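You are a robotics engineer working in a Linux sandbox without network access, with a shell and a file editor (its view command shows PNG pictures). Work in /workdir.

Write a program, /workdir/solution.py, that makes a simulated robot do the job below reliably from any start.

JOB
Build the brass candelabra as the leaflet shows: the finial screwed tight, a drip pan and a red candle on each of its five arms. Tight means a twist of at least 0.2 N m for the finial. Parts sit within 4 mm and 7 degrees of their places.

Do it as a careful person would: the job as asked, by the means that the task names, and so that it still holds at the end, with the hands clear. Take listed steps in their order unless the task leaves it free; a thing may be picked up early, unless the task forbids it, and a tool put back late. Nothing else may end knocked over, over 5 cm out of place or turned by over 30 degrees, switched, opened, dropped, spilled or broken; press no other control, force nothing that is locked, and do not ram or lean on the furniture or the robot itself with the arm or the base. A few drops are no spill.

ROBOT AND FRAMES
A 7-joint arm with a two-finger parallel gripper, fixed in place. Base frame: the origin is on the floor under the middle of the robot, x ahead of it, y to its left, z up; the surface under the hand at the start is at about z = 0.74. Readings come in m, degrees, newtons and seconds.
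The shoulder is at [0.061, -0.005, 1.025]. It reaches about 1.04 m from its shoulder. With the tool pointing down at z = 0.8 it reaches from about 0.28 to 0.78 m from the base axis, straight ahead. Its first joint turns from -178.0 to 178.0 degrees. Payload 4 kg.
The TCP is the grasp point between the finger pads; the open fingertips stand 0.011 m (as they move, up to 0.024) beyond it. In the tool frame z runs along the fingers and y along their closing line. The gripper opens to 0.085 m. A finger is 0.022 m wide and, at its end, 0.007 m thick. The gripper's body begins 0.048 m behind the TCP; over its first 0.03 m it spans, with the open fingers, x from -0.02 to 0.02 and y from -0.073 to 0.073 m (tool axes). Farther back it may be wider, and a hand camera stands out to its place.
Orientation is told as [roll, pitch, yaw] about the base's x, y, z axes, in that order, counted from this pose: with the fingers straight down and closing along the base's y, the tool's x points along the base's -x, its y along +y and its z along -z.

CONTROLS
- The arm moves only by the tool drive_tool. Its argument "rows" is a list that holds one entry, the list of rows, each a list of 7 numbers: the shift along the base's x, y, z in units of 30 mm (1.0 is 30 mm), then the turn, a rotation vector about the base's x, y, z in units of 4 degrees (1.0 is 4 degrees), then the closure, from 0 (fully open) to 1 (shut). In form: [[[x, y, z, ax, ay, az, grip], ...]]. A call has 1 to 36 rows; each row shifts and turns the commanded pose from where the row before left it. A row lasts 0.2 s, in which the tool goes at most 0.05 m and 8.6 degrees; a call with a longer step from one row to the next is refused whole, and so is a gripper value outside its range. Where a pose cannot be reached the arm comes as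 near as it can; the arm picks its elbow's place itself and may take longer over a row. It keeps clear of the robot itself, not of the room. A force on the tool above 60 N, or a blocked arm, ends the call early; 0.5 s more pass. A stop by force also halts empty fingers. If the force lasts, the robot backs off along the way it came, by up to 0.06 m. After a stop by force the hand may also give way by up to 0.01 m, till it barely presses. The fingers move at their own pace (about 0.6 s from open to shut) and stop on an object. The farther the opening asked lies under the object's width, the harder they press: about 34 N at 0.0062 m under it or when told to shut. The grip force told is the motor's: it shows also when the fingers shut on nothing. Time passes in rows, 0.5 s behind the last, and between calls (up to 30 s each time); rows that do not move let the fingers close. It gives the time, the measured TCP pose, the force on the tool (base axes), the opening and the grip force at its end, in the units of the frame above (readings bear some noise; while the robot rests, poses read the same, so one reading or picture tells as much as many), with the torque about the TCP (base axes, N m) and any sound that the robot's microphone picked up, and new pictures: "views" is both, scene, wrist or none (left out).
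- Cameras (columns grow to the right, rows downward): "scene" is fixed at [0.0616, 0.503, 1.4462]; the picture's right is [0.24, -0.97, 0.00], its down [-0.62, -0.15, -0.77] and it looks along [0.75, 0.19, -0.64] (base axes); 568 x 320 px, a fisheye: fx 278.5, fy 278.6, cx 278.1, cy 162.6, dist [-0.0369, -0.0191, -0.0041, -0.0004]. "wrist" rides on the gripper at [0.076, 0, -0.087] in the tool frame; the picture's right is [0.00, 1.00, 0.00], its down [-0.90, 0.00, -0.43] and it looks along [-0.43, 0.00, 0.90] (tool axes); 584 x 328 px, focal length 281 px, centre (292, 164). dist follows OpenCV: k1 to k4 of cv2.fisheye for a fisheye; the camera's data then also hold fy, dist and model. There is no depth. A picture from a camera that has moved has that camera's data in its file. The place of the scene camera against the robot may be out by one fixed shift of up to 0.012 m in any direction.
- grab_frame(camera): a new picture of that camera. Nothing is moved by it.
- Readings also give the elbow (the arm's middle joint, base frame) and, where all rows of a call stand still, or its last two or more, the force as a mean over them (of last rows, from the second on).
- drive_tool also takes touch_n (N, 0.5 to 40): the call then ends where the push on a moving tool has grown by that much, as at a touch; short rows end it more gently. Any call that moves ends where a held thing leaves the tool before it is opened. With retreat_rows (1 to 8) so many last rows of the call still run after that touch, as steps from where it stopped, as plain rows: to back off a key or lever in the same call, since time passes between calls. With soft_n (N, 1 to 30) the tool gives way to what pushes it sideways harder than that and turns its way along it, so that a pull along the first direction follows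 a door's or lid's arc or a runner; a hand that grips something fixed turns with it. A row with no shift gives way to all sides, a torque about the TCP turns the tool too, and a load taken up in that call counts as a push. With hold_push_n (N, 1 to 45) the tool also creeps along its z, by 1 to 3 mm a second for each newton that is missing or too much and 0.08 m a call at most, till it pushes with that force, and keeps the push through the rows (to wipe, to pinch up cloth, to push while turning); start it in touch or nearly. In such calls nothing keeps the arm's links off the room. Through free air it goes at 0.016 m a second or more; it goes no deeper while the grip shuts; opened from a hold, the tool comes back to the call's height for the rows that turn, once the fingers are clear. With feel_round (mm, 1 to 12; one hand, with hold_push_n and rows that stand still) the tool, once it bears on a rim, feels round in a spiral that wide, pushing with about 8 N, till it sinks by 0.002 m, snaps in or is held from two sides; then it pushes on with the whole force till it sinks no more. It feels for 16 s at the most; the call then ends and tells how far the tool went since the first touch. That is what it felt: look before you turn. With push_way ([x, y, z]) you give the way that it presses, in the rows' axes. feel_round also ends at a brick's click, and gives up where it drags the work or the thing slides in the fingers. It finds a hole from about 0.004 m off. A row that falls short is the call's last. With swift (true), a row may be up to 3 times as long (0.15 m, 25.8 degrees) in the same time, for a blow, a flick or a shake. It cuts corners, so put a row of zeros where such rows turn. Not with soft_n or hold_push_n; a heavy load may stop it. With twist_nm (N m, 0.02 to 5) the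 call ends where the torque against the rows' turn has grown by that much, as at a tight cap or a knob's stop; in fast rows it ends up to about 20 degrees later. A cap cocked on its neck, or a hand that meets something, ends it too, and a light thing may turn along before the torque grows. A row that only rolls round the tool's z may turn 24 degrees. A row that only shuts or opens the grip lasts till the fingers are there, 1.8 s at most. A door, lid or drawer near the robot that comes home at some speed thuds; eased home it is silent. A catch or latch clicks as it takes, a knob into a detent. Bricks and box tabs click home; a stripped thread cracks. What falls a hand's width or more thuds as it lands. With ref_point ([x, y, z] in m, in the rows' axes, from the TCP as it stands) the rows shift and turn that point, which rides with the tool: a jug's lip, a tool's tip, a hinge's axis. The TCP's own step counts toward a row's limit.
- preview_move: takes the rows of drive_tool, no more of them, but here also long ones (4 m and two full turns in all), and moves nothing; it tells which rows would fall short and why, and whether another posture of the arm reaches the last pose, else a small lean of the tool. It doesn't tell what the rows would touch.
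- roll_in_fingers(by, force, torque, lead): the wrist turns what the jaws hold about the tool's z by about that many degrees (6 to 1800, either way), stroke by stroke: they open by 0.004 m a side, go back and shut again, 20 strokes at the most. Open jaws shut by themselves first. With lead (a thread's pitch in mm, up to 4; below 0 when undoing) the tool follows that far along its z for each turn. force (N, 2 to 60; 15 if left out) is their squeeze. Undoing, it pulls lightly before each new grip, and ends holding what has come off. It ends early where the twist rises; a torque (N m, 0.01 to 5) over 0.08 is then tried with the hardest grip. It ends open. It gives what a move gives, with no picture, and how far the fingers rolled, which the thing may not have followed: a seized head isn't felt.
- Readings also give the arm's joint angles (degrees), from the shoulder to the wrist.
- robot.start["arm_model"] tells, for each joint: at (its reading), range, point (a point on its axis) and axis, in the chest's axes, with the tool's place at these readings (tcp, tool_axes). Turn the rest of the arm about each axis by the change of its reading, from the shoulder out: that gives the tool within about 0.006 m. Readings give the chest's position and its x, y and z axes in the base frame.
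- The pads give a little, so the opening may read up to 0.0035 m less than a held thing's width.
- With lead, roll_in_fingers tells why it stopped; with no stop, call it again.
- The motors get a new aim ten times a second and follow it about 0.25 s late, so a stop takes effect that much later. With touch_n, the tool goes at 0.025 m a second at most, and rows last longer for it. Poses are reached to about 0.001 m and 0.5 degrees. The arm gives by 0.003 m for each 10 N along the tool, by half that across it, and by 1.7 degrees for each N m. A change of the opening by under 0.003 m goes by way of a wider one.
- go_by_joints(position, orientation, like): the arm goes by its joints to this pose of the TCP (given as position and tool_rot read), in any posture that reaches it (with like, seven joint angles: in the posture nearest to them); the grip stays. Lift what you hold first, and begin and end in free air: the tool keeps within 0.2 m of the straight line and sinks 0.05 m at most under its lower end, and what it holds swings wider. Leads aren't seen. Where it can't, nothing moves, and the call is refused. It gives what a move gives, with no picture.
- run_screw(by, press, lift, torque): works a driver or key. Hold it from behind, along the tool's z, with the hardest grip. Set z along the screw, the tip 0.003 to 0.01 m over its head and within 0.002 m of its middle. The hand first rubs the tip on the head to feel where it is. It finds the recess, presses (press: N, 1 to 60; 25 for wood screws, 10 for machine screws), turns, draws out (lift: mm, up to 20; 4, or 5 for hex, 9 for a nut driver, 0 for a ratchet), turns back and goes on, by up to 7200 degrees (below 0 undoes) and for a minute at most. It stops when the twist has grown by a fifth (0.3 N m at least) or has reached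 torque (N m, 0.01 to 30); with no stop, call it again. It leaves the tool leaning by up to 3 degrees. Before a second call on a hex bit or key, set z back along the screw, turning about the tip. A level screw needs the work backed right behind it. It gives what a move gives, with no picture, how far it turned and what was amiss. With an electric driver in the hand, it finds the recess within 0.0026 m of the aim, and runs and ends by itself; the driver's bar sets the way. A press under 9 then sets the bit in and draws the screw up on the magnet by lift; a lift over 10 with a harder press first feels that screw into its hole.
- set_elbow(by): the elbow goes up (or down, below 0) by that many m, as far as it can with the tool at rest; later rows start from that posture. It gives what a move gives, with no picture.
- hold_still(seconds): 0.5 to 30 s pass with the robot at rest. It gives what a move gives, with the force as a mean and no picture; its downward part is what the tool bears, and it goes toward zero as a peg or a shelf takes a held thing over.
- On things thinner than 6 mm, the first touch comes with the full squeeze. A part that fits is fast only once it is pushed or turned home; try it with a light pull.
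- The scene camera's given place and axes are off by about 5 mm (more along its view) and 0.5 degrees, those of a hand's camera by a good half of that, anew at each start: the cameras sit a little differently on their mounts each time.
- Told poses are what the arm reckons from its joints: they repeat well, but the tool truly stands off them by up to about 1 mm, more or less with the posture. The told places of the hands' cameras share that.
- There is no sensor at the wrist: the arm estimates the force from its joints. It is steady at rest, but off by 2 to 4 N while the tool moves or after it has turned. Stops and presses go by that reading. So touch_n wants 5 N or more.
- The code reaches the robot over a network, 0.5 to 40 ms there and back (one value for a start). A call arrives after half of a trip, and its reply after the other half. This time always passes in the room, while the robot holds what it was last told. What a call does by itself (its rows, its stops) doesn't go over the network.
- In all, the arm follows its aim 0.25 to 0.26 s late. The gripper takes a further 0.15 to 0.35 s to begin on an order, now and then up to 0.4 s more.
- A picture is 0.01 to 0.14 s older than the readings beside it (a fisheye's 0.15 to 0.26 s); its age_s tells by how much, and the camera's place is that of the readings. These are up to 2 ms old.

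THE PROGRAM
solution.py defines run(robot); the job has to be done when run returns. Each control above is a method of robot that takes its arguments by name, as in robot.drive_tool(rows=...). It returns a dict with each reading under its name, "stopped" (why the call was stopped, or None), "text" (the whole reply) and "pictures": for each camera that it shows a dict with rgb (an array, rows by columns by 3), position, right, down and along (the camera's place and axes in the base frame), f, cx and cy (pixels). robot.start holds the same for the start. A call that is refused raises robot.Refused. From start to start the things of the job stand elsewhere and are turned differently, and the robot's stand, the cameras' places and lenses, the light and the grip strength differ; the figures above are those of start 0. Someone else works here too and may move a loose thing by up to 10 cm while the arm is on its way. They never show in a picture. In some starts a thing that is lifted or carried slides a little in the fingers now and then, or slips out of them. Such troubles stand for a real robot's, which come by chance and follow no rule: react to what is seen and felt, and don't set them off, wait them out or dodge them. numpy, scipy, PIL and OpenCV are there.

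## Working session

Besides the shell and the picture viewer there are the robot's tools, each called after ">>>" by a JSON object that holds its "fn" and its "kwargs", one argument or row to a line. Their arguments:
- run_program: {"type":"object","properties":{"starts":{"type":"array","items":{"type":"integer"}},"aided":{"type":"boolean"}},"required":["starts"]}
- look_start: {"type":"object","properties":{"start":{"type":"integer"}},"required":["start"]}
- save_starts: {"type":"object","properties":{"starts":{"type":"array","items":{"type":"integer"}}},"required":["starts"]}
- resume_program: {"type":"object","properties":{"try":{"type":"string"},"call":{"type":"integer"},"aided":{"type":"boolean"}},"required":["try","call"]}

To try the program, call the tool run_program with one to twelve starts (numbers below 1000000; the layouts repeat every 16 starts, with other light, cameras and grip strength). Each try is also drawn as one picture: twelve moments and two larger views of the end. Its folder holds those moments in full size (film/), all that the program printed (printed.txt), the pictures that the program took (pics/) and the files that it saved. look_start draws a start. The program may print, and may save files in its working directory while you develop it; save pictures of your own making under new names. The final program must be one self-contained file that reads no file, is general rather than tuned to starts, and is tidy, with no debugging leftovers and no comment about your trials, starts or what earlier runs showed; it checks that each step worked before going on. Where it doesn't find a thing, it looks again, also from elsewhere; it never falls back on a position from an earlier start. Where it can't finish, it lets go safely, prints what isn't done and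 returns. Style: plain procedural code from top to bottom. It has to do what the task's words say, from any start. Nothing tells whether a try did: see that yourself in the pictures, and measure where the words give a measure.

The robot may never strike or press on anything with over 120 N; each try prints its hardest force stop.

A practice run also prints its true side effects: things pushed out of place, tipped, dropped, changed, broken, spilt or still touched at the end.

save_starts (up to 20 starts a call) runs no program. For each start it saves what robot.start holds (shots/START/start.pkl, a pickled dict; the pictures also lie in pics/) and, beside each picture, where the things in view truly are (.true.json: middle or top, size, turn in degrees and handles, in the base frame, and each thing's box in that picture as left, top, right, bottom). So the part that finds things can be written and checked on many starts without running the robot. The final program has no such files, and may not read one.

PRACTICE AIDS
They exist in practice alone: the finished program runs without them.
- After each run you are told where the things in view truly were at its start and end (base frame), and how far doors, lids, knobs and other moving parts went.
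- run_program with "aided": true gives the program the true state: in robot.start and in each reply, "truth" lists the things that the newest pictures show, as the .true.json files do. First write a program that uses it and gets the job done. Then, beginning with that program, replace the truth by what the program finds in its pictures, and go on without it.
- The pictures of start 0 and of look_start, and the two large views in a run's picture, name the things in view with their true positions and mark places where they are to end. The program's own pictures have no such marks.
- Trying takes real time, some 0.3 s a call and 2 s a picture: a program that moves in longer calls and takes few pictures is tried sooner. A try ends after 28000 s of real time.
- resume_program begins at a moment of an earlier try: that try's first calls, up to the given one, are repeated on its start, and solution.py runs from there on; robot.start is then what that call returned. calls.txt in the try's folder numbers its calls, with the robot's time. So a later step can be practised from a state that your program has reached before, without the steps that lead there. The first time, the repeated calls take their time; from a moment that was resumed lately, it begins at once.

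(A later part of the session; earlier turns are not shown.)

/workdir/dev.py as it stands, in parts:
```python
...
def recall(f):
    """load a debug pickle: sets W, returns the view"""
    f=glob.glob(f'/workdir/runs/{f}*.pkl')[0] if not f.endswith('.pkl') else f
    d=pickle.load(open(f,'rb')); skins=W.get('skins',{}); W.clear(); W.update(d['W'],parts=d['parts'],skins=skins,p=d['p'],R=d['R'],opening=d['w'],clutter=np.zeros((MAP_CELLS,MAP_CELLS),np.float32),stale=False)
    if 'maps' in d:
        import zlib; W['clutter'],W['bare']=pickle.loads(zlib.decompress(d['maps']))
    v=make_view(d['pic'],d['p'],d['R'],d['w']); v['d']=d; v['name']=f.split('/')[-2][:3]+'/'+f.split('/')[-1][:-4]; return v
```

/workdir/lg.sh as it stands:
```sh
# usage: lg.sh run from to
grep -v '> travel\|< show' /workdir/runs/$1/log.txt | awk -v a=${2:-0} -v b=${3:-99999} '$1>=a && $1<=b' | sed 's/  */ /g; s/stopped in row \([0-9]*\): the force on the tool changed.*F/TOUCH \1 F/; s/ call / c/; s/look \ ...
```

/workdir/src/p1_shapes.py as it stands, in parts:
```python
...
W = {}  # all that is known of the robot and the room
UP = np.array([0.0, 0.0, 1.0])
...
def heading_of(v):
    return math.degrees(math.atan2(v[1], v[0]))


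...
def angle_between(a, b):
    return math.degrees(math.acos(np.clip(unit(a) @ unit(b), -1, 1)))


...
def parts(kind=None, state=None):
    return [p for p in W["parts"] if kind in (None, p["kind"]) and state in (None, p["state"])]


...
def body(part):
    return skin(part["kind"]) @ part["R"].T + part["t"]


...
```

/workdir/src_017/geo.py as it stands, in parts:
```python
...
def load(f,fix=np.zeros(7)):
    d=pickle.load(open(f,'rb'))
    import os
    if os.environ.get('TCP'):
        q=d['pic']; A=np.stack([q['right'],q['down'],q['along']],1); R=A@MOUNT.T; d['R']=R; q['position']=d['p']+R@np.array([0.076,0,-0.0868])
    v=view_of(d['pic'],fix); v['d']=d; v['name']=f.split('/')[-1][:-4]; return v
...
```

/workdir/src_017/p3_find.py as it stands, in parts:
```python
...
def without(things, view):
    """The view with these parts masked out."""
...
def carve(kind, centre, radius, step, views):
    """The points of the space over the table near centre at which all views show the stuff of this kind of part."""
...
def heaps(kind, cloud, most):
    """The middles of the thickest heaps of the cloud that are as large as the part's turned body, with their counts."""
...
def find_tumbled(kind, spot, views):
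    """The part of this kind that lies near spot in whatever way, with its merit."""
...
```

View /workdir/runs/020_start8/film.png

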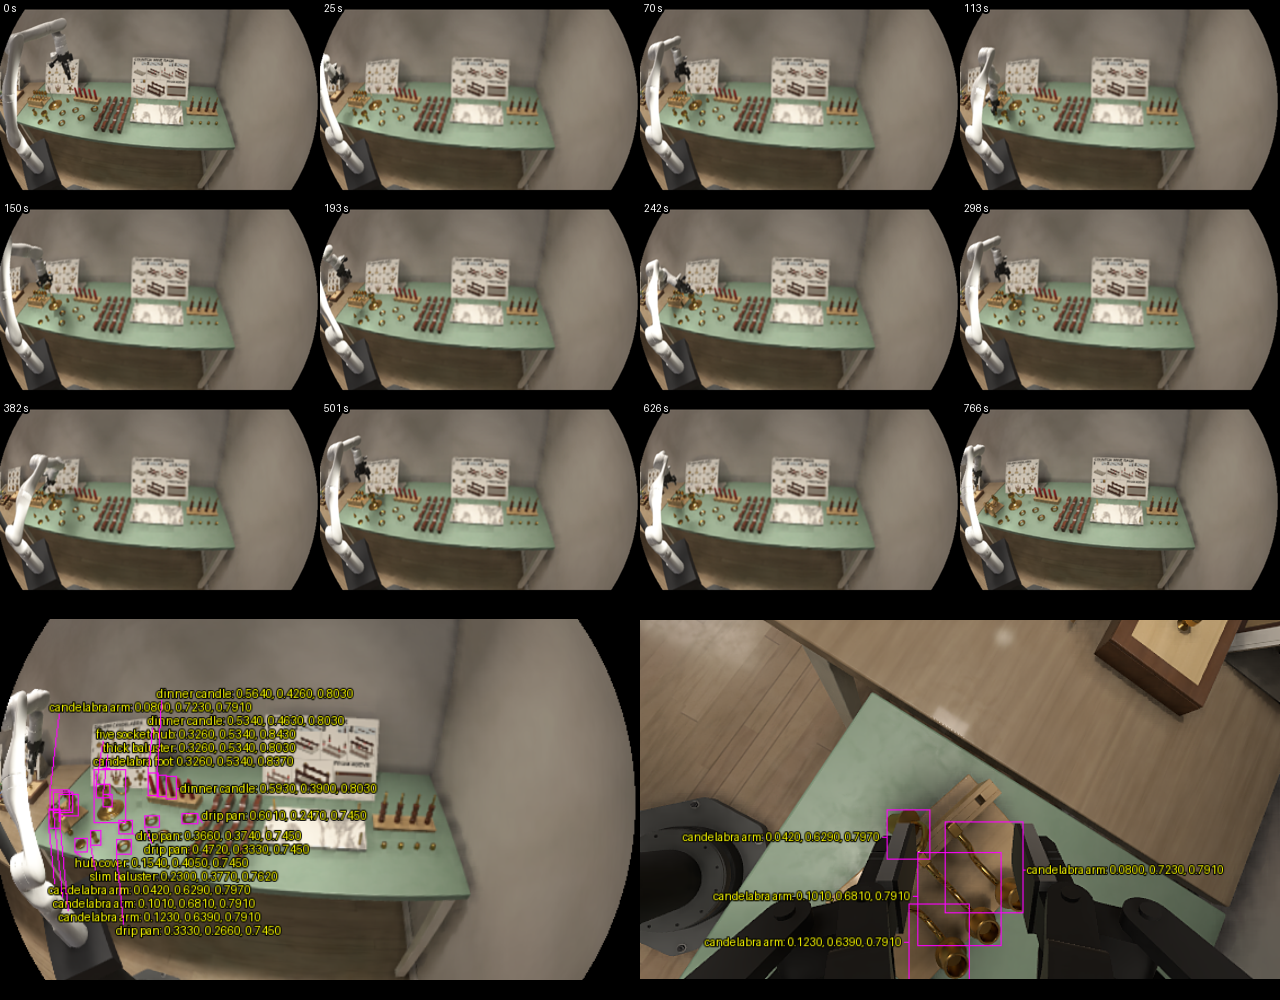

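```bash
cd /workdir && python - <<'E'
import pickle,glob,numpy as np
for f in sorted(glob.glob('runs/020_start8/0[2-6]*.pkl')):
    d=pickle.load(open(f,'rb'))
    T=[t for t in d['truth'] or [] if 'arm' in t['name']]
    print(f.split('/')[-1][:28], ' '.join(f"{np.round(np.array(t['centre'])*1000).astype(int).tolist()}y{t['yaw']}t{t['tilt']}" for t in T))
E
```

```text
020_stack_verify.pkl [105, 798, 791]y43.0t4 [137, 764, 791]y43.0t4 [169, 729, 791]y43.0t4 [201, 695, 791]y43.0t4
021_pick_confirm.pkl [105, 798, 791]y43.0t4 [137, 764, 791]y43.0t4 [169, 729, 791]y43.0t4 [201, 695, 791]y43.0t4
022_put_down_show.pkl [105, 798, 791]y43.0t4 [137, 764, 791]y43.0t4 [169, 729, 791]y43.0t4 [201, 695, 791]y43.0t4
023_pick_arm_confirm.pkl [105, 798, 791]y43.0t4 [137, 764, 791]y43.0t4 [169, 729, 791]y43.0t4 [201, 695, 791]y43.0t4
024_plug_in_show.pkl [105, 798, 791]y43.0t4 [137, 764, 791]y43.0t4 [169, 729, 791]y43.0t4 [201, 695, 791]y43.0t4
025_plug_in_verify.pkl [105, 798, 791]y43.0t4 [137, 764, 791]y43.0t4 [169, 729, 791]y43.0t4 [201, 695, 791]y43.0t4
026_pick_arm_confirm.pkl [105, 798, 791]y43.0t4 [137, 764, 791]y43.0t4 [169, 729, 791]y43.0t4 [201, 695, 791]y43.0t4
027_survey.pkl [212, 699, 782]y17.0t99 [137, 764, 791]y43.0t4 [169, 729, 791]y43.0t4 [201, 695, 791]y43.0t4
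028_survey.pkl [212, 699, 782]y17.0t99 [137, 764, 791]y43.0t4 [169, 729, 791]y43.0t4 [201, 695, 791]y43.0t4
029_survey.pkl [212, 699, 782]y17.0t99 [137, 764, 791]y43.0t4 [169, 729, 791]y43.0t4 [201, 695, 791]y43.0t4
030_survey.pkl [212, 699, 782]y17.0t99 [137, 764, 791]y43.0t4 [169, 729, 791]y43.0t4 [201, 695, 791]y43.0t4
031_survey.pkl [212, 699, 782]y17.0t99 [137, 764, 791]y43.0t4 [169, 729, 791]y43.0t4 [201, 695, 791]y43.0t4
032_survey.pkl [212, 699, 782]y17.0t99 [137, 764, 791]y43.0t4 [169, 729, 791]y43.0t4 [201, 695, 791]y43.0t4
033_survey.pkl [212, 699, 782]y17.0t99 [137, 764, 791]y43.0t4 [169, 729, 791]y43.0t4 [201, 695, 791]y43.0t4
034_survey.pkl [212, 699, 782]y17.0t99 [137, 764, 791]y43.0t4 [169, 729, 791]y43.0t4 [201, 695, 791]y43.0t4
035_survey.pkl [212, 699, 782]y17.0t99 [137, 764, 791]y43.0t4 [169, 729, 791]y43.0t4 [201, 695, 791]y43.0t4
036_survey.pkl [212, 699, 782]y17.0t99 [137, 764, 791]y43.0t4 [169, 729, 791]y43.0t4 [201, 695, 791]y43.0t4
037_survey.pkl [212, 699, 782]y17.0t99 [137, 764, 791]y43.0t4 [169, 729, 791]y43.0t4 [201, 695, 791]y43.0t4
038_inspect_look_round.pkl [212, 699, 782]y17.0t99 [137, 764, 791]y43.0t4 [169, 729, 791]y43.0t4 [201, 695, 791]y43.0t4
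039_inspect_look_round.pkl [212, 699, 782]y17.0t99 [137, 764, 791]y43.0t4 [169, 729, 791]y43.0t4 [201, 695, 791]y43.0t4
040_inspect_look_round.pkl [212, 699, 782]y17.0t99 [137, 764, 791]y43.0t4 [169, 729, 791]y43.0t4 [201, 695, 791]y43.0t4
041_inspect_look_round.pkl [212, 699, 782]y17.0t99 [137, 764, 791]y43.0t4 [169, 729, 791]y43.0t4 [201, 695, 791]y43.0t4
042_inspect_look_round.pkl [212, 699, 782]y17.0t99 [137, 764, 791]y43.0t4 [169, 729, 791]y43.0t4 [201, 695, 791]y43.0t4
043_inspect_look_round.pkl [212, 699, 782]y17.0t99 [137, 764, 791]y43.0t4 [169, 729, 791]y43.0t4 [201, 695, 791]y43.0t4
044_inspect_look_round.pkl [212, 699, 782]y17.0t99 [137, 764, 791]y43.0t4 [169, 729, 791]y43.0t4 [201, 695, 791]y43.0t4
045_inspect_look_round.pkl [212, 699, 782]y17.0t99 [137, 764, 791]y43.0t4 [169, 729, 791]y43.0t4 [201, 695, 791]y43.0t4
046_pick_oddly.pkl [212, 699, 782]y17.0t99 [137, 764, 791]y43.0t4 [169, 729, 791]y43.0t4 [201, 695, 791]y43.0t4
047_survey.pkl [209, 697, 783]y12.0t92 [137, 764, 791]y43.0t4 [169, 729, 791]y43.0t4 [201, 695, 791]y43.0t4
048_survey.pkl [209, 697, 783]y12.0t92 [137, 764, 791]y43.0t4 [169, 729, 791]y43.0t4 [201, 695, 791]y43.0t4
049_survey.pkl [209, 697, 783]y12.0t92 [137, 764, 791]y43.0t4 [169, 729, 791]y43.0t4 [201, 695, 791]y43.0t4
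050_survey.pkl [209, 697, 783]y12.0t92 [137, 764, 791]y43.0t4 [169, 729, 791]y43.0t4 [201, 695, 791]y43.0t4
051_survey.pkl [209, 697, 783]y12.0t92 [137, 764, 791]y43.0t4 [169, 729, 791]y43.0t4 [201, 695, 791]y43.0t4
052_survey.pkl [209, 697, 783]y12.0t92 [137, 764, 791]y43.0t4 [169, 729, 791]y43.0t4 [201, 695, 791]y43.0t4
053_survey.pkl [209, 697, 783]y12.0t92 [137, 764, 791]y43.0t4 [169, 729, 791]y43.0t4 [201, 695, 791]y43.0t4
054_survey.pkl [209, 697, 783]y12.0t92 [137, 764, 791]y43.0t4 [169, 729, 791]y43.0t4 [201, 695, 791]y43.0t4
055_survey.pkl [209, 697, 783]y12.0t92 [137, 764, 791]y43.0t4 [169, 729, 791]y43.0t4 [201, 695, 791]y43.0t4
056_survey.pkl [209, 697, 783]y12.0t92 [137, 764, 791]y43.0t4 [169, 729, 791]y43.0t4 [201, 695, 791]y43.0t4
057_survey.pkl [209, 697, 783]y12.0t92 [137, 764, 791]y43.0t4 [169, 729, 791]y43.0t4 [201, 695, 791]y43.0t4
058_inspect_look_round.pkl [209, 697, 783]y12.0t92 [137, 764, 791]y43.0t4 [169, 729, 791]y43.0t4 [201, 695, 791]y43.0t4
059_inspect_look_round.pkl [209, 697, 783]y12.0t92 [137, 764, 791]y43.0t4 [169, 729, 791]y43.0t4 [201, 695, 791]y43.0t4
060_inspect_look_round.pkl [209, 697, 783]y12.0t92 [137, 764, 791]y43.0t4 [169, 729, 791]y43.0t4 [201, 695, 791]y43.0t4
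061_inspect_look_round.pkl [209, 697, 783]y12.0t92 [137, 764, 791]y43.0t4 [169, 729, 791]y43.0t4 [201, 695, 791]y43.0t4
062_inspect_look_round.pkl [209, 697, 783]y12.0t92 [137, 764, 791]y43.0t4 [169, 729, 791]y43.0t4 [201, 695, 791]y43.0t4
063_inspect_look_round.pkl [209, 697, 783]y12.0t92 [137, 764, 791]y43.0t4 [169, 729, 791]y43.0t4 [201, 695, 791]y43.0t4
064_inspect_look_round.pkl [209, 697, 783]y12.0t92 [137, 764, 791]y43.0t4 [169, 729, 791]y43.0t4 [201, 695, 791]y43.0t4
065_inspect_look_round.pkl [209, 697, 783]y12.0t92 [137, 764, 791]y43.0t4 [169, 729, 791]y43.0t4 [201, 695, 791]y43.0t4
066_pick_oddly.pkl [209, 697, 783]y12.0t92 [137, 764, 791]y43.0t4 [169, 729, 791]y43.0t4 [201, 695, 791]y43.0t4
```

```bash
cd /workdir && sh lg.sh 020_start1 150 9999 190 | grep -v "pic0\|pic1\|elbow\|settle\|by_joints\|feel_to\|find_rod\|find_hub\|TOUCH\|look_round" | cut -c1-175 | head -90
```

```text
 160.0 < sits True thick [0.75] err [ 1.1 -0.7 0.8] tilt 0.0/0 yaw 62.2/-1.0
 160.0 > pick hub [25,20]
 168.5 < confirm 0.80 err [0.1 0.2 0.3] tilt 0.0/0 yaw -16.0/-17.0
 173.0 < close_on w 0.0615 miss [ 0.3 -0.3 -0.2] F [-0.8, 0.9, -0.7]
 174.1 > stack hub
 179.1 < study_hold 0.96 err [-0. 0.5 0.1] tilt 0.3/0 yaw -95.8/-96.0 hold [-6.2 0.5 25.1] w 0.0615
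 184.3 < enter True miss [-0.2 -0.1 -7.7] F [0.2, 1.1, -3.9]
 191.8 < sits True hub [0.6] err [0.9 0.2 0.3] tilt 0.0/0 yaw -95.7/-96.0
 191.8 > clear_sweep
 191.8 < plan_arms 12 [finial]
 191.8 > pick finial None
 199.3 < confirm 0.83 no truth
 203.7 < close_on w 0.026 miss [-0.2 0. -0. ] F [-0.3, 0.7, -1.7]
 204.8 > put_down finial
 204.8 < free_place [[150. 450. 740.3],h180/l180,False]
 211.0 < study_hold 0.80 no truth hold [-1.1 0.1 27.8] w 0.026
 216.3 > pick_arm arm
 216.3 > flip_wrist True
 232.9 < confirm 0.81 err [ 34.1 -33.4 0.5] tilt 3.8/4 yaw 47.3/47.0
 237.7 < close_on w 0.0121 miss [0.4 0.4 0.4] F [-1.4, 1.1, 1.2]
 240.3 > plug_in arm
 243.4 < study_hold 0.81 err [ 84.2 -111.7 170.4] tilt 0.8/4 yaw 48.5/47.0 hold [-15.8 0.6 22.6] w 0.0121 sag 0
 257.0 < enter True miss [-0.1 0.1 -6.2] F [1.9, 0.0, -2.0]
 270.3 < sits True arm [0.3] err [ 221.1 -157.2 54.1] tilt 2.1/4 yaw -23.7/47.0
 270.3 > clear_sweep
 270.3 > pick_arm arm
 275.1 < confirm 0.91 err [ 0.2 -0.7 -0.2] tilt 3.9/4 yaw 47.3/47.0
 279.7 < close_on w 0.0121 miss [-0.3 -0.4 0.7] F [-1.2, 1.2, 0.0]
 283.8 > plug_in arm
 284.6 STAGED DROP [ 19.1 762.7 892. ]
 288.5 !! travel the arm slipped out of the fingers w 0.0 shut 0.0121
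 288.5 > survey
 288.5 > flip_wrist False
 358.7 > inspect [arm] [ 62.1 896.3 759.3]
 404.7 < find_tumbled arm merit 0.76 err [ 0.2 -0.1 -0.4] tilt 81.4/82 yaw 11.5/11.0
 404.7 < inspect True arm fallen [-36.2 863.2 746.8] err [ 0.2 -0.1 -0.4] tilt 81.4/82 yaw 11.5/11.0
 404.7 < survey fix [-2. -2.2 -4. ] [-1.1 -1.8 0.6] table 0.7403 missing [] fallen [arm]
 404.7 > clear_sweep
 404.7 > pick_arm arm
 404.7 > flip_wrist True
 417.7 > regain [ 197.2 512.1 1084.8] h48/l30
 444.5 < confirm 0.79 err [-0.3 -0.4 0.2] tilt 3.8/4 yaw 47.4/47.0
 448.9 < close_on w 0.0121 miss [-0.3 -0.1 0. ] F [-0.1, 1.0, 0.1]
 453.0 > plug_in arm
 456.5 < study_hold 0.84 err [ 0.1 -0.9 1. ] tilt 0.8/1 yaw 50.3/50.0 hold [-15.4 0.3 22.6] w 0.0121 sag -0
 473.3 < enter True miss [-0.8 -0.3 -6.2] F [-3.3, 1.3, 1.0]
 486.9 < sits True arm [0.47] err [-1.1 -2.4 0.7] tilt 3.6/4 yaw -23.7/-22.0
 486.9 > clear_sweep
 486.9 > pick_arm arm
 492.9 < confirm 0.88 err [ 0.6 -0.7 0.1] tilt 3.8/4 yaw 47.3/47.0
 497.2 < close_on w 0.0121 miss [-0.1 0.2 -0.2] F [-0.9, -0.9, 1.2]
 501.3 > plug_in arm
 505.4 < study_hold 0.84 err [ 0.4 -1.4 -0. ] tilt 3.0/3 yaw 48.6/49.0 hold [-15.7 0.3 22. ] w 0.0121 sag -0
 524.7 < enter True miss [-0.5 0.2 -6.3] F [-1.2, 1.4, 1.1]
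 538.6 < sits True arm [0.38] err [-0.4 -1.6 3.1] tilt 2.4/5 yaw -23.6/-22.0
 538.6 > clear_sweep
 538.6 > pick_arm arm
 544.5 < confirm 0.79 err [ 0.1 -0.7 -0.2] tilt 3.8/4 yaw 47.5/47.0
 548.8 < close_on w 0.0121 miss [-0.6 -0.1 -0.1] F [-0.5, 0.8, 0.8]
 551.4 > plug_in arm
 553.7 STAGED DROP [196.2 568.9 980.4]
 557.4 !! travel the arm slipped out of the fingers w 0.0 shut 0.0121
 557.4 > survey
 557.4 > flip_wrist False
 628.6 > inspect [arm] [ 62.2 896.8 759.5]
 666.0 < find_tumbled arm merit 0.77 err [ 0.1 -0.1 -0.5] tilt 81.6/82 yaw 11.5/11.0
 666.0 < inspect True arm fallen [-36.3 863.3 746.7] err [ 0.1 -0.1 -0.5] tilt 81.6/82 yaw 11.5/11.0
 666.0 > inspect [arm] [215.3 613.3 761.5]
 682.1 > regain [120.2 587.1 873.3] h16/l60
 684.5 > unwind False
 721.8 < find_tumbled arm merit 0.80 err [-0.1 -0.4 -0.5] tilt 75.7/75 yaw 8.5/8.0
 721.8 < inspect True arm fallen [115.2 583.8 748.3] err [-0.1 -0.4 -0.5] tilt 75.7/75 yaw 8.5/8.0
 721.8 < survey fix [-2. -2.2 -4. ] [-1.1 -1.8 0.6] table 0.7403 missing [] fallen [arm,arm]
 721.8 < plan_odd_grip None
 721.8 < plan_push None
 721.8 > survey
 793.4 > inspect [arm] [ 62.1 896. 760.1]
 828.8 < find_tumbled arm merit 0.79 err [ 0.1 0.1 -0.2] tilt 81.5/82 yaw 11.4/11.0
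 828.8 < inspect True arm fallen [-36.3 863.6 746.9] err [ 0.1 0.1 -0.2] tilt 81.5/82 yaw 11.4/11.0
 828.8 > inspect [arm] [215.3 613.3 761.4]
 844.1 > regain [120.2 587.1 873.3] h16/l60
 845.6 > unwind False
 883.7 < find_tumbled arm merit 0.81 err [-0.1 -0.4 -0.6] tilt 75.7/75 yaw 8.4/8.0
 883.7 < inspect True arm fallen [115.2 583.9 748.4] err [-0.1 -0.4 -0.6] tilt 75.7/75 yaw 8.4/8.0
 883.7 < survey fix [-2. -2.2 -4. ] [-1.1 -1.8 0.6] table 0.7403 missing [] fallen [arm,arm]
 883.7 < plan_odd_grip None
 883.7 < plan_push None
 883.7 > survey
 950.6 > inspect [arm] [ 62.3 896.6 759.2]
 986.8 < find_tumbled arm merit 0.78 err [ 0.2 0. -0.4] tilt 81.3/82 yaw 11.6/11.0
```

```bash
cd /workdir && sh lg.sh 020_start3 150 9999 190 | grep -v "pic0\|pic1\|pic2\|elbow\|settle\|by_joints\|feel_to\|find_rod\|find_hub\|TOUCH\|look_round\|confirm\|clear_sweep\|enter\|close_on w\|plug_in arm\|pick_arm\|sits\|study_hold" | cut -c1-175 | head -70; cat t20.py
```

```text
 155.6 > flip_wrist True
 181.8 STAGED DROP [149.3 588.3 928.3]
 185.7 !! travel the arm slipped out of the fingers w 0.0 shut 0.012
 185.7 > survey
 185.7 > flip_wrist False
 258.3 > inspect [arm] [279.7 656.8 759. ]
 296.5 < find_tumbled arm merit 0.38 err [134.8 -56.3 -79.1] tilt 89.2/4 yaw 153.5/44.0
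 296.5 < inspect False 
 296.5 > inspect [arm] [359.7 727. 762. ]
 335.6 < find_tumbled arm merit 0.38 err [121.7 -78.3 -46.4] tilt 4.3/4 yaw 70.9/44.0
 335.6 < inspect False 
 335.6 > inspect [arm] [358.3 597.8 766.8]
 335.6 WINDS UP
 347.1 # 159 out of reach, approached as far as the arm can: row 4 (row 4: joint 4 at its end (1 is at the shoulder); short by 0.004 m and 6.0 degrees) F [-2.0, -4.8, -4.1] w 
 347.9 # 160 out of reach, approached as far as the arm can: row 1 (row 1: joint 4 at its end (1 is at the shoulder); short by 0.003 m and 6.0 degrees) F [-2.0, -4.7, -3.7] w 
 349.0 > regain [279.7 547.3 967.4] h33/l48
 350.9 # 162 out of reach, approached as far as the arm can: row 2 (row 2: joint 4 at its end (1 is at the shoulder); short by 0.037 m and 0.0 degrees) F [-2.5, -5.0, -4.4] w 
 385.1 < find_tumbled arm merit 0.45 err [137.4 -73.3 -62.9] tilt 23.3/4 yaw 99.6/44.0
 385.1 < inspect False 
 385.1 > inspect [arm] [310.8 549.6 887.4]
 402.1 > regain [246.5 505.2 994.3] h35/l48
 403.0 > unwind False
 445.2 < find_tumbled arm merit 0.43 err [132.4 -74.1 -53.5] tilt 20.6/4 yaw 89.9/44.0
 445.2 < inspect False 
 445.2 < survey fix [-0.5 1.5 4. ] [ 0.2 -1.5 0.9] table 0.7399 missing ['arm'] fallen []
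 445.2 < plan_arms 52 []
 445.2 > flip_wrist True
 633.1 STAGED DROP [163.9 573.9 948. ]
 637.3 !! travel the arm slipped out of the fingers w 0.0 shut 0.012
 637.3 > survey
 637.3 > flip_wrist False
 702.1 > inspect [arm] [300.3 697.9 759.3]
 742.5 < find_tumbled arm merit 0.79 err [-0. -0.6 0.5] tilt 112.1/112 yaw 149.5/149.0
 742.5 < inspect True arm fallen [384.7 638.4 750.7] err [-0. -0.6 0.5] tilt 112.1/112 yaw 149.5/149.0
 742.5 > inspect [arm] [281.1 655.2 758.2]
 756.7 > regain [307.2 647.7 919.1] h-19/l0
 794.3 < find_tumbled arm merit 0.33 err [-35.2 -29. -43.5] tilt 37.7/112 yaw 113.6/149.0
 794.3 < inspect False 
 794.3 > inspect [arm] [359.8 727. 761.3]
 794.3 WINDS UP
 807.5 # 359 out of reach, approached as far as the arm can: row 14 (row 14: joint 6 at its end (1 is at the shoulder); short by 0.007 m and 7.0 degrees) F [-2.4, -11.5, -4.4]
 808.2 # 360 out of reach, approached as far as the arm can: row 1 (row 1: joint 6 at its end (1 is at the shoulder); short by 0.005 m and 6.0 degrees) F [-2.4, -11.5, -4.6] w
 809.4 > regain [261.8 715.2 872.9] h8/l60
 810.1 # 362 out of reach, approached as far as the arm can: row 1 (row 1: joint 6 at its end (1 is at the shoulder); short by 0.011 m and 0.0 degrees) F [-2.1, -9.2, -3.1] w 
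 841.5 < find_tumbled arm merit 0.45 err [-71.7 -24.8 -57.1] tilt 36.1/112 yaw 57.6/149.0
 841.5 < inspect False 
 841.5 > inspect [arm] [362.2 600.6 758.8]
 873.8 < find_tumbled arm merit 0.46 err [-45.2 -43.7 -32.5] tilt 22.3/112 yaw 105.3/149.0
 873.8 < inspect False 
 873.8 < survey fix [-0.5 1.5 4. ] [ 0.2 -1.5 0.9] table 0.7399 missing ['arm'] fallen [arm]
 873.8 > fetch_fallen_arm arm
 873.8 < plan_odd_grip p [305.6 708.9 777.8] R h63/l20 pivot [103.7 0. 23. ] width 0.0266 purpose put down worth 4.18 flipped False way [ 0. 0. 1000.]
 873.8 > pick_oddly arm view
 899.7 > put_down arm
 899.7 < free_place [[ 30. 570. 739.9],h195/l180,False]
 917.2 > inspect [arm] [ 38.8 599.8 755.4]
 944.5 < find_tumbled arm merit 0.82 err [ 0.3 -0.7 -0.5] tilt 76.0/75 yaw 105.6/105.0
 944.5 < inspect True arm fallen [ 43.3 495.5 748.5] err [ 0.3 -0.7 -0.5] tilt 76.0/75 yaw 105.6/105.0
 944.5 > fetch_fallen_arm arm
 944.5 < plan_odd_grip p [ 42.6 602.1 776.2] R h15/l22 pivot [103.7 0. 23. ] width 0.0266 purpose put down worth 14.46 flipped False way [ 0. 0. 1000.]
 944.5 < plan_socket [120,False]
 944.5 > turn_hub -2.686
 944.5 > study_candelabra
 970.5 < study_candelabra 0.85 err [-0.9 0.3 0.3] tilt 3.8/5 yaw -93.8/-94.0; 0.79 err [-0.2 -0.6 1.5] tilt 3.8/4 yaw -165.8/-166.0; 0.85 err [-1.3 0.3 -0.1] tilt 4.5/5 yaw -2
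 970.5 > pick_oddly arm view
 988.9 > plug_in_by_cup arm
1009.6 < see_peg depth -12.2 share 0.59 err [-0.9 -0.3 1.1] tilt 3.1/3 yaw 122.6/123.0
1016.1 < see_peg depth -3.2 share 0.63 err [-0.1 -0.9 0.9] tilt 3.2/3 yaw 122.6/123.0
1022.5 < see_peg depth 6.9 share 0.56 err [-1. -0.8 1.6] tilt 2.2/1 yaw 122.0/122.0
1027.6 > survey
from dev import *
for f in sys.argv[1:]:
    v=recall(f); part=parts(state='fallen')[0]; t0=time.time()
    G=odd_grips(part); t1=time.time(); r=plan_odd_grip(part)
    print(f,len(G),round(t1-t0),round(time.time()-t1), {w:sum(g['width']==w for g in G) for w in set(g['width'] for g in G)})
    if r: print('  ',r['p']*1000,'h',round(facing(r['R'])),'l',round(angle_between(r['R'][:,2],-UP)),'roll',round(r['R'][2,1],2),'pivot',r['pivot']*1000,r['width'],r['purpose'],round(r['worth'],1),r['flipped'],r['way'])
```

```bash
cd /workdir && python - <<'E'
import pickle,glob,numpy as np
seen=set()
for f in sorted(glob.glob('runs/020_start3/*.pkl')):
    d=pickle.load(open(f,'rb'))
    for t in d['truth'] or []:
        if 'arm' in t['name'] and t['tilt']>8:
            s=f"{np.round(np.array(t['centre'])*100).astype(int).tolist()}y{t['yaw']}t{t['tilt']}"
            if s not in seen: seen.add(s); print(f.split('/')[-1][:28], s)
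E
ls runs/020_start3/*.pkl | sed -n '20,40p' | xargs -n1 basename | tr '\n' ' '; cat sh.py
```

```text
054_survey.pkl [33, 66, 76]y149.0t112
082_put_down_show.pkl [2, 55, 79]y102.0t99
083_inspect_look_round.pkl [2, 55, 75]y105.0t75
020_survey.pkl 021_survey.pkl 022_survey.pkl 023_survey.pkl 024_survey.pkl 025_survey.pkl 026_survey.pkl 027_survey.pkl 028_inspect_look_round.pkl 029_inspect_look_round.pkl 030_inspect_look_round.pkl 031_inspect_look_round.pkl 032_inspect_look_round.pkl 033_inspect_look_round.pkl 034_inspect_look_round.pkl 035_inspect_look_round.pkl 036_inspect_look_round.pkl 037_inspect_look_round.pkl 038_inspect_look_round.pkl 039_inspect_look_round.pkl 040_inspect_look_round.pkl from dev import *
# sh.py run cols scale n1 n2 ...   (n- : no overlay)
ims=[]
for n in sys.argv[4:]:
    v=recall(f"{sys.argv[1]}/{int(n.rstrip('-')):03d}"); ims.append(draw(v,[] if n.endswith('-') else parts(),float(sys.argv[3]),mask=False))
tile(ims,int(sys.argv[2]))
```

```bash
cd /workdir && python sh.py 020_start3 3 0.85 17- 18- 19- 20- 21- 22- 23- 24- 25- 26- 27- 28-
```

```text
(no output)
```

View /workdir/v/t.png

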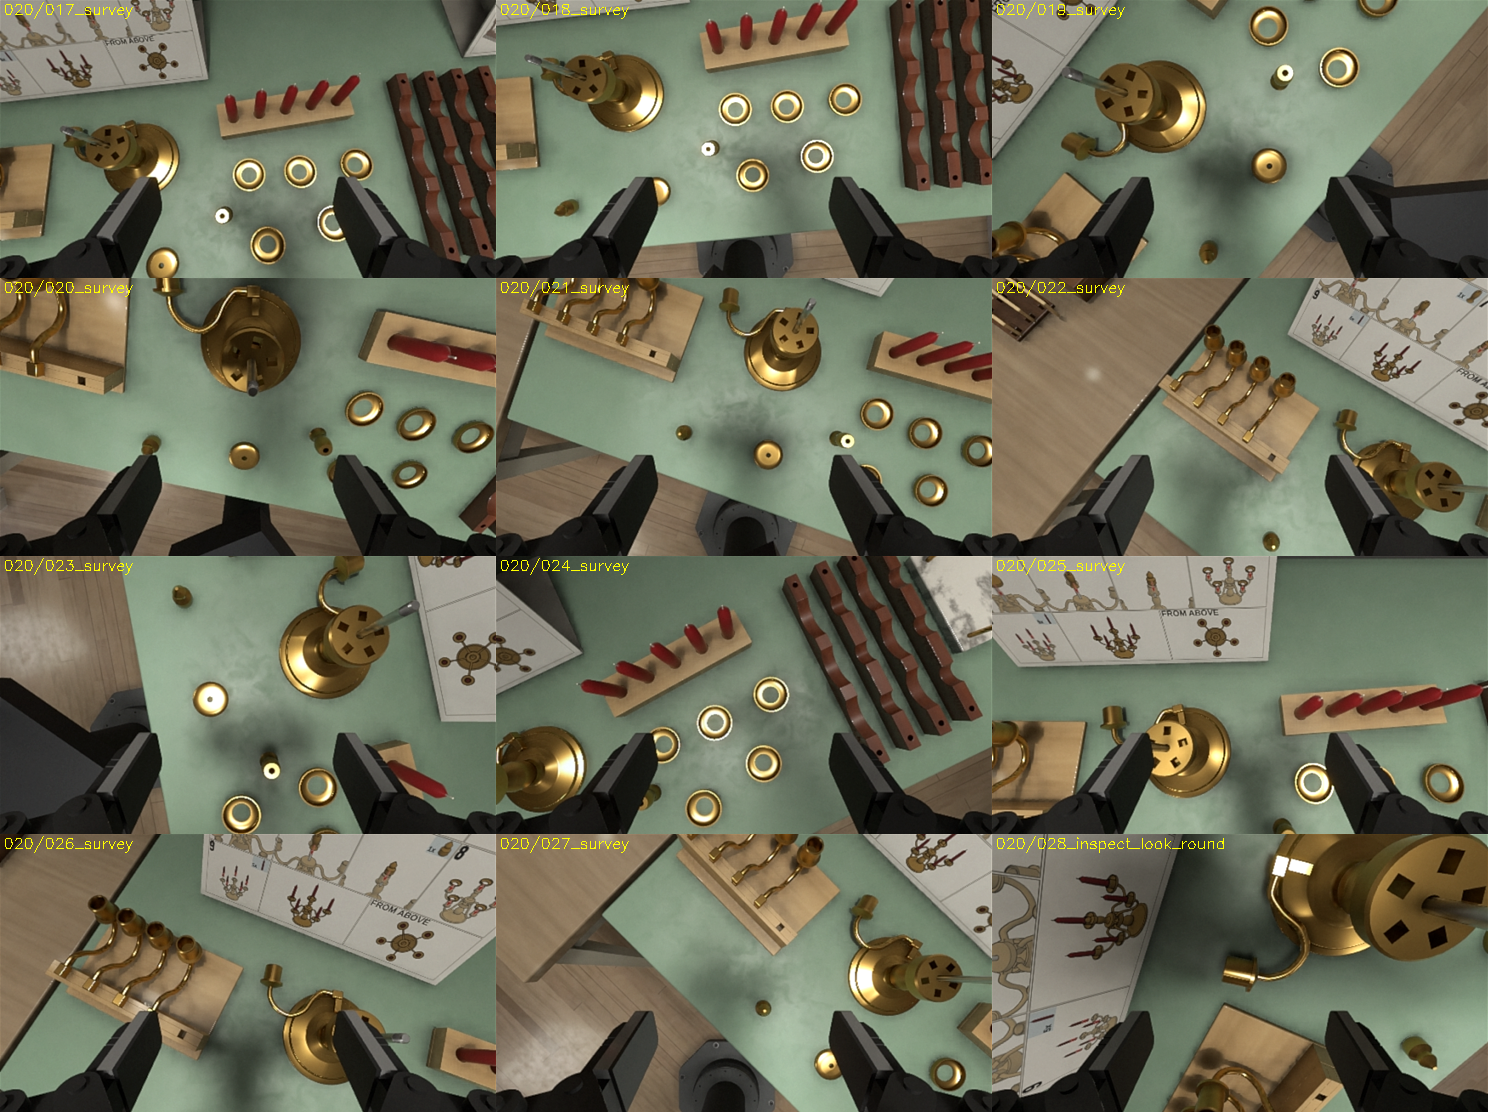

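```bash
cd /workdir && cat dev.py | head -40; cat > t24.py <<'E'
from dev import *
# t24.py RUN first count x y z : replay an inspection
run,first,count=sys.argv[1],int(sys.argv[2]),int(sys.argv[3]); spot=np.array(list(map(float,sys.argv[4:7])))/1000
raw=[recall(f'{run}/{n:03d}') for n in range(first,first+count)]
views=[without(parts(),v) for v in raw]
cloud=carve('arm',spot,0.11,0.003,views)
for m,c in heaps('arm',cloud,4):
    t0=time.time(); p=find_tumbled('arm',m,views); print(m*1000,c,round(p['merit'],2),p['t']*1000,round(angle_between(p['R'][:,2],UP)),round(heading_of(p['R'][:,0])),'low',round(body(p)[:,2].min()-W['table'],4),round(time.time()-t0))
E
python t24.py 020_start3 28 4 279.7 656.8 759; python t24.py 020_start8 42 4 157.9 694.8 801.9; python sh.py 020_start3 3 0.7 54- 57- 58- 59- 63- 64- 
```

```text
import pickle,glob,time,sys,os
_src=''.join(open(f).read() for f in sorted(glob.glob('/workdir/src/p[0-9]*.py')))
exec(compile(_src,'prog','exec'))
np.set_printoptions(precision=2,suppress=True,linewidth=200)
def reset(start=None):
    W.clear(); W.update(parts=[],skins={},fix=np.zeros(6),table=0.74,tone=None,mount=None)
    q=start['pictures']['wrist']; W['mount']=(np.array(q['position'])-start['position'])@camera_axes(q)
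def load(f):
    d=pickle.load(open(f,'rb')); v=make_view(d['pic'],d['p'],d['R'],d['w']); v['d']=d; v['name']=f.split('/')[-1][:-4]; return v
def start_of(s): return pickle.load(open(f'/workdir/shots/{s}/start.pkl','rb'))
def draw(v,ps,sc=2,box=None,mask=True,key='rgb'):
    im=v['rgb'][:,:,::-1]*1.2 if key=='rgb' else np.dstack([v[key]*255]*3)
    if mask: im=im+(1-v['clear'][...,None])*[50,0,0]
    im=np.clip(im,0,255).astype(np.uint8); x0,y0,x1,y1=box or (0,0,584,328)
    M=np.array([[sc,0,-x0*sc+(sc-1)/2],[0,sc,-y0*sc+(sc-1)/2]],np.float32); im=cv2.warpAffine(im,M,(int((x1-x0)*sc),int((y1-y0)*sc)),flags=cv2.INTER_CUBIC)
    for p in ps:
        _,px,n,b=sketch(p,v)
        for q,bb in zip(px,b):
            q=M@np.r_[q,1]
            if abs(q).max()<5000: cv2.circle(im,(int(round(q[0]*8)),int(round(q[1]*8))),7,(255,0,255) if bb else (255,255,0),-1,cv2.LINE_AA,3)
    cv2.putText(im,v.get('name',''),(3,14),0,0.5,(0,255,255),1); return im
def zoom(v,p,size=400,extra=(),pad=6):
    px=project(v,body(p)); c=(px.min(0)+px.max(0))/2; h=np.ptp(px,axis=0).max()/2+pad
    return cv2.resize(draw(v,[p,*extra],size/2/h,(c[0]-h,c[1]-h,c[0]+h,c[1]+h)),(size,size))
def tile(ims,cols,out='/workdir/v/t.png'):
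    h=max(i.shape[0] for i in ims); w=max(i.shape[1] for i in ims)
    ims=[cv2.copyMakeBorder(i,0,h-i.shape[0],0,w-i.shape[1],0) for i in ims]
    while len(ims)%cols: ims.append(np.zeros((h,w,3),np.uint8))
    cv2.imwrite(out,np.vstack([np.hstack(ims[i:i+cols]) for i in range(0,len(ims),cols)]))
TN=dict(foot='foot',thick='thick',hub='socket hub',cover='cover',slim='slim',finial='finial',pan='pan',candle='dinner candle',arm='candelabra arm')
def truths(views,kind):
    out=[]
    for v in views:
        for t in v['d']['truth'] or []:
            if TN[kind] in t['name'] and not any(np.linalg.norm(np.array(t['centre'])-o['centre'])<0.003 for o in out): out.append(t)
    return out
def recall(f):
    """load a debug pickle: sets W, returns the view"""
    f=glob.glob(f'/workdir/runs/{f}*.pkl')[0] if not f.endswith('.pkl') else f
    d=pickle.load(open(f,'rb')); skins=W.get('skins',{}); W.clear(); W.update(d['W'],parts=d['parts'],skins=skins,p=d['p'],R=d['R'],opening=d['w'],clutter=np.zeros((MAP_CELLS,MAP_CELLS),np.float32),stale=False)
[279.68 656.91 758.2 ] 1003 0.38 [287.61 631.93 656.42] 92 141 low -0.0897 7
[359.83 727.63 764.79] 299 0 [439.43 808.26 780.45] 16 -135 low -0.0179 6
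[181.74 668.08 841.6 ] 157 0.35 [ 90.78 689.16 769.51] 60 -6 low 0.0143 5
[267.63 610.34 757.27] 56 0.45 [289.31 634.09 656.71] 108 -128 low -0.0925 5
[160.86 690.87 802.27] 549 0.5 [226.05 711.87 709.87] 104 -144 low -0.0399 4
[249.5  708.87 766.4 ] 362 0.51 [154.28 696.72 792.45] 106 10 low 0.0034 5
[222.66 674.5  784.76] 130 0.29 [160.18 685.44 865.45] 54 1 low 0.0335 5
[163.25 679.67 844.41] 82 0.36 [226.09 675.27 769.3 ] 46 165 low 0.0108 7
```

View /workdir/v/t.png

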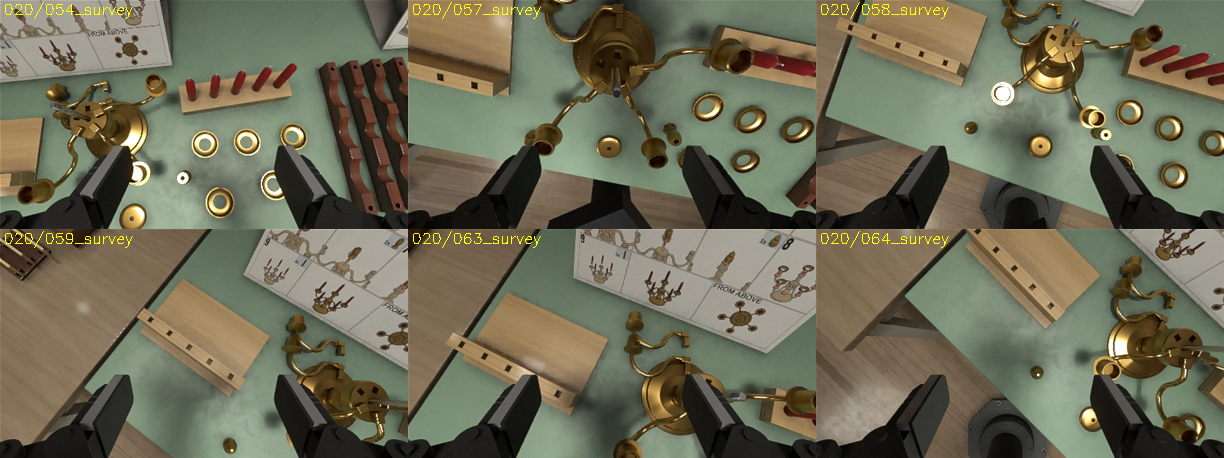

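```bash
cd /workdir && cat ed.py; sed -n '/^def scan/,/^def candidates/p' src/p2_vision.py; sed -n '/^def match/,/^def fit/p' src/p2_vision.py; grep -n "ARM_TUBE\b.*=\|ARM_PEG.*=\|PEG_TIP.*=" -A2 src/p1_shapes.py | head -30
```

```text
def sub(f,a,b,n=1):
    f='/workdir/src/'+f; s=open(f).read(); assert s.count(a)>=1,(f,a); assert n==0 or s.count(a)==1,('many',f,a); open(f,'w').write(s.replace(a,b))
def cut(f,start,end,new):
    """replace from start (incl) to end (excl)"""
    f='/workdir/src/'+f; s=open(f).read(); i=s.index(start); j=s.index(end,i+1) if end else len(s); open(f,'w').write(s[:i]+new+s[j:])
def scan(kind, R, spots, views):
    """How well the part, turned by R, stands out in the views at each of these spots."""
    total, sight = np.zeros((2, len(spots)))
    cells = np.unique(np.floor(spots[:, :2] / 0.06), axis=0, return_inverse=True)[1].ravel()
    for view in views:
        for cell in np.unique(cells):
            chosen = cells == cell
            points, _, normal, bounds = sketch(new_part(kind, spots[chosen].mean(0), R), view)
            if kind == "foot":
                bounds &= points[:, 2] < 0.03
            keep = np.flatnonzero(bounds)[::max(1, bounds.sum() // 50)]
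            score, count = contrast(kind, view, project(view, spots[chosen, None] + points[keep] @ R.T), normal[keep])
            total[chosen] += score / max(len(keep), 1)
            sight[chosen] += count / max(len(keep), 1)
    return total / np.maximum(sight, min(0.7 * len(views), 1.5))


def likely_spots(kind, R, height, centre, radius, views):
    """Places round centre at which the views show the part's stuff where its body would be."""
    grid = np.mgrid[-radius:radius:0.003, -radius:radius:0.003].reshape(2, -1).T
    spots = np.c_[grid[gap(grid, (0, 0)) < radius] + centre[:2], np.full((gap(grid, (0, 0)) < radius).sum(), height)]
    shape = SHAPES[kind]
    r, z = (0.04, 0.015) if kind == "foot" else (0.02, 0.002) if kind == "pan" else \
        (0.4 * shape["profile"][:, 0].max(), 0.55 * shape["profile"][:, 1].max())
    probes = (np.array([(r, 0, z), (-r, 0, z), (0, r, z), (0, -r, z)]) + shape["centre"]) @ R.T
    hits, count = np.zeros((2, len(spots)))
    for view in views:
        pixels = project(view, spots[:, None] + probes)
        clear = sample(view["clear"], pixels, cv2.INTER_NEAREST)
        hits += (sample(stuff(kind, view), pixels) * clear).sum(1)
        count += clear.sum(1)
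    return spots[hits > 0.6 * np.maximum(count, 3)]


def candidates(kind, R, height, centre, radius, views, most):
def match(part, view, reach, slide=0):
    """Pairs the part's outline with edges in the view, first sliding it by up to slide pixels to its best place."""
    points, pixels, normal, bounds = sketch(part, view)
    if slide:
        shifts = np.mgrid[-slide:slide + 1, -slide:slide + 1].reshape(2, -1).T
        score = sharpness(view, pixels + shifts[:, None], normal)[0]
        score += 0.5 * contrast(part["kind"], view, pixels[bounds] + shifts[:, None], normal[bounds])[0]
        pixels = pixels + shifts[np.argmax(score - 0.003 * len(pixels) * np.linalg.norm(shifts, axis=1))]
    clear = sample(view["clear"], pixels, cv2.INTER_NEAREST) > 0
    points, pixels, normal = points[clear], pixels[clear], normal[clear]
    offset, real = nearest_edges(view, pixels, normal, reach)
    share = (real & (abs(offset) < 0.9)).sum() / max(clear.sum(), 0.4 * len(clear), 1)
    return dict(points=points[real], edge=(pixels + normal * offset[:, None])[real], normal=normal[real],
                share=share, sight=clear.mean(), count=max(clear.sum(), 1))


def agreement(part, view):
    """The share of the part's outline that lies on edges of the view."""
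    return match(part, view, 1.5)["share"]


def fit(group, give, reaches=(3, 2, 1.5, 1.5), slide=0, axes=np.eye(3), pivot=None, camera=False):
78:ARM_TUBE = np.array([(10.1, 0, 5.8), (19.2, 0, 6.9), (26, 0, 6.2), (33.9, 0, -2.2), (39.6, 0, -10.9),
79-                     (46.1, 0, -25.1), (55.3, 0, -33.9), (65.9, 0, -38.8), (76.2, 0, -38.9), (87.6, 0, -33.7),
80-                     (97.1, 0, -26.3), (102.9, 0, -14.4), (103.7, 0, -2)]) / 1000
--
82:ARM_PEG = np.array([(-5.4, -3.75, -19.6), (4, 3.75, 0)]) / 1000
83:PEG_TIP = np.array([-0.0007, 0, -0.0196])
84-CUP = [(0, 2.8), (17.8, 2.8), (17.8, 6.1), (13.3, 6.1), (13.3, 31.2), (10.4, 31.2), (10.4, 9), (0, 9)]
85-SHAPES = {
--
98:    "arm": dict(lathe(CUP, [5], 103.7), tube=ARM_TUBE, boxes=[ARM_BLOCK]),
99:    "free arm": dict(lathe(CUP, [5], 103.7), tube=ARM_TUBE, boxes=[ARM_BLOCK, ARM_PEG]),
100-    "cup": lathe(CUP, [5]),
101-}
```

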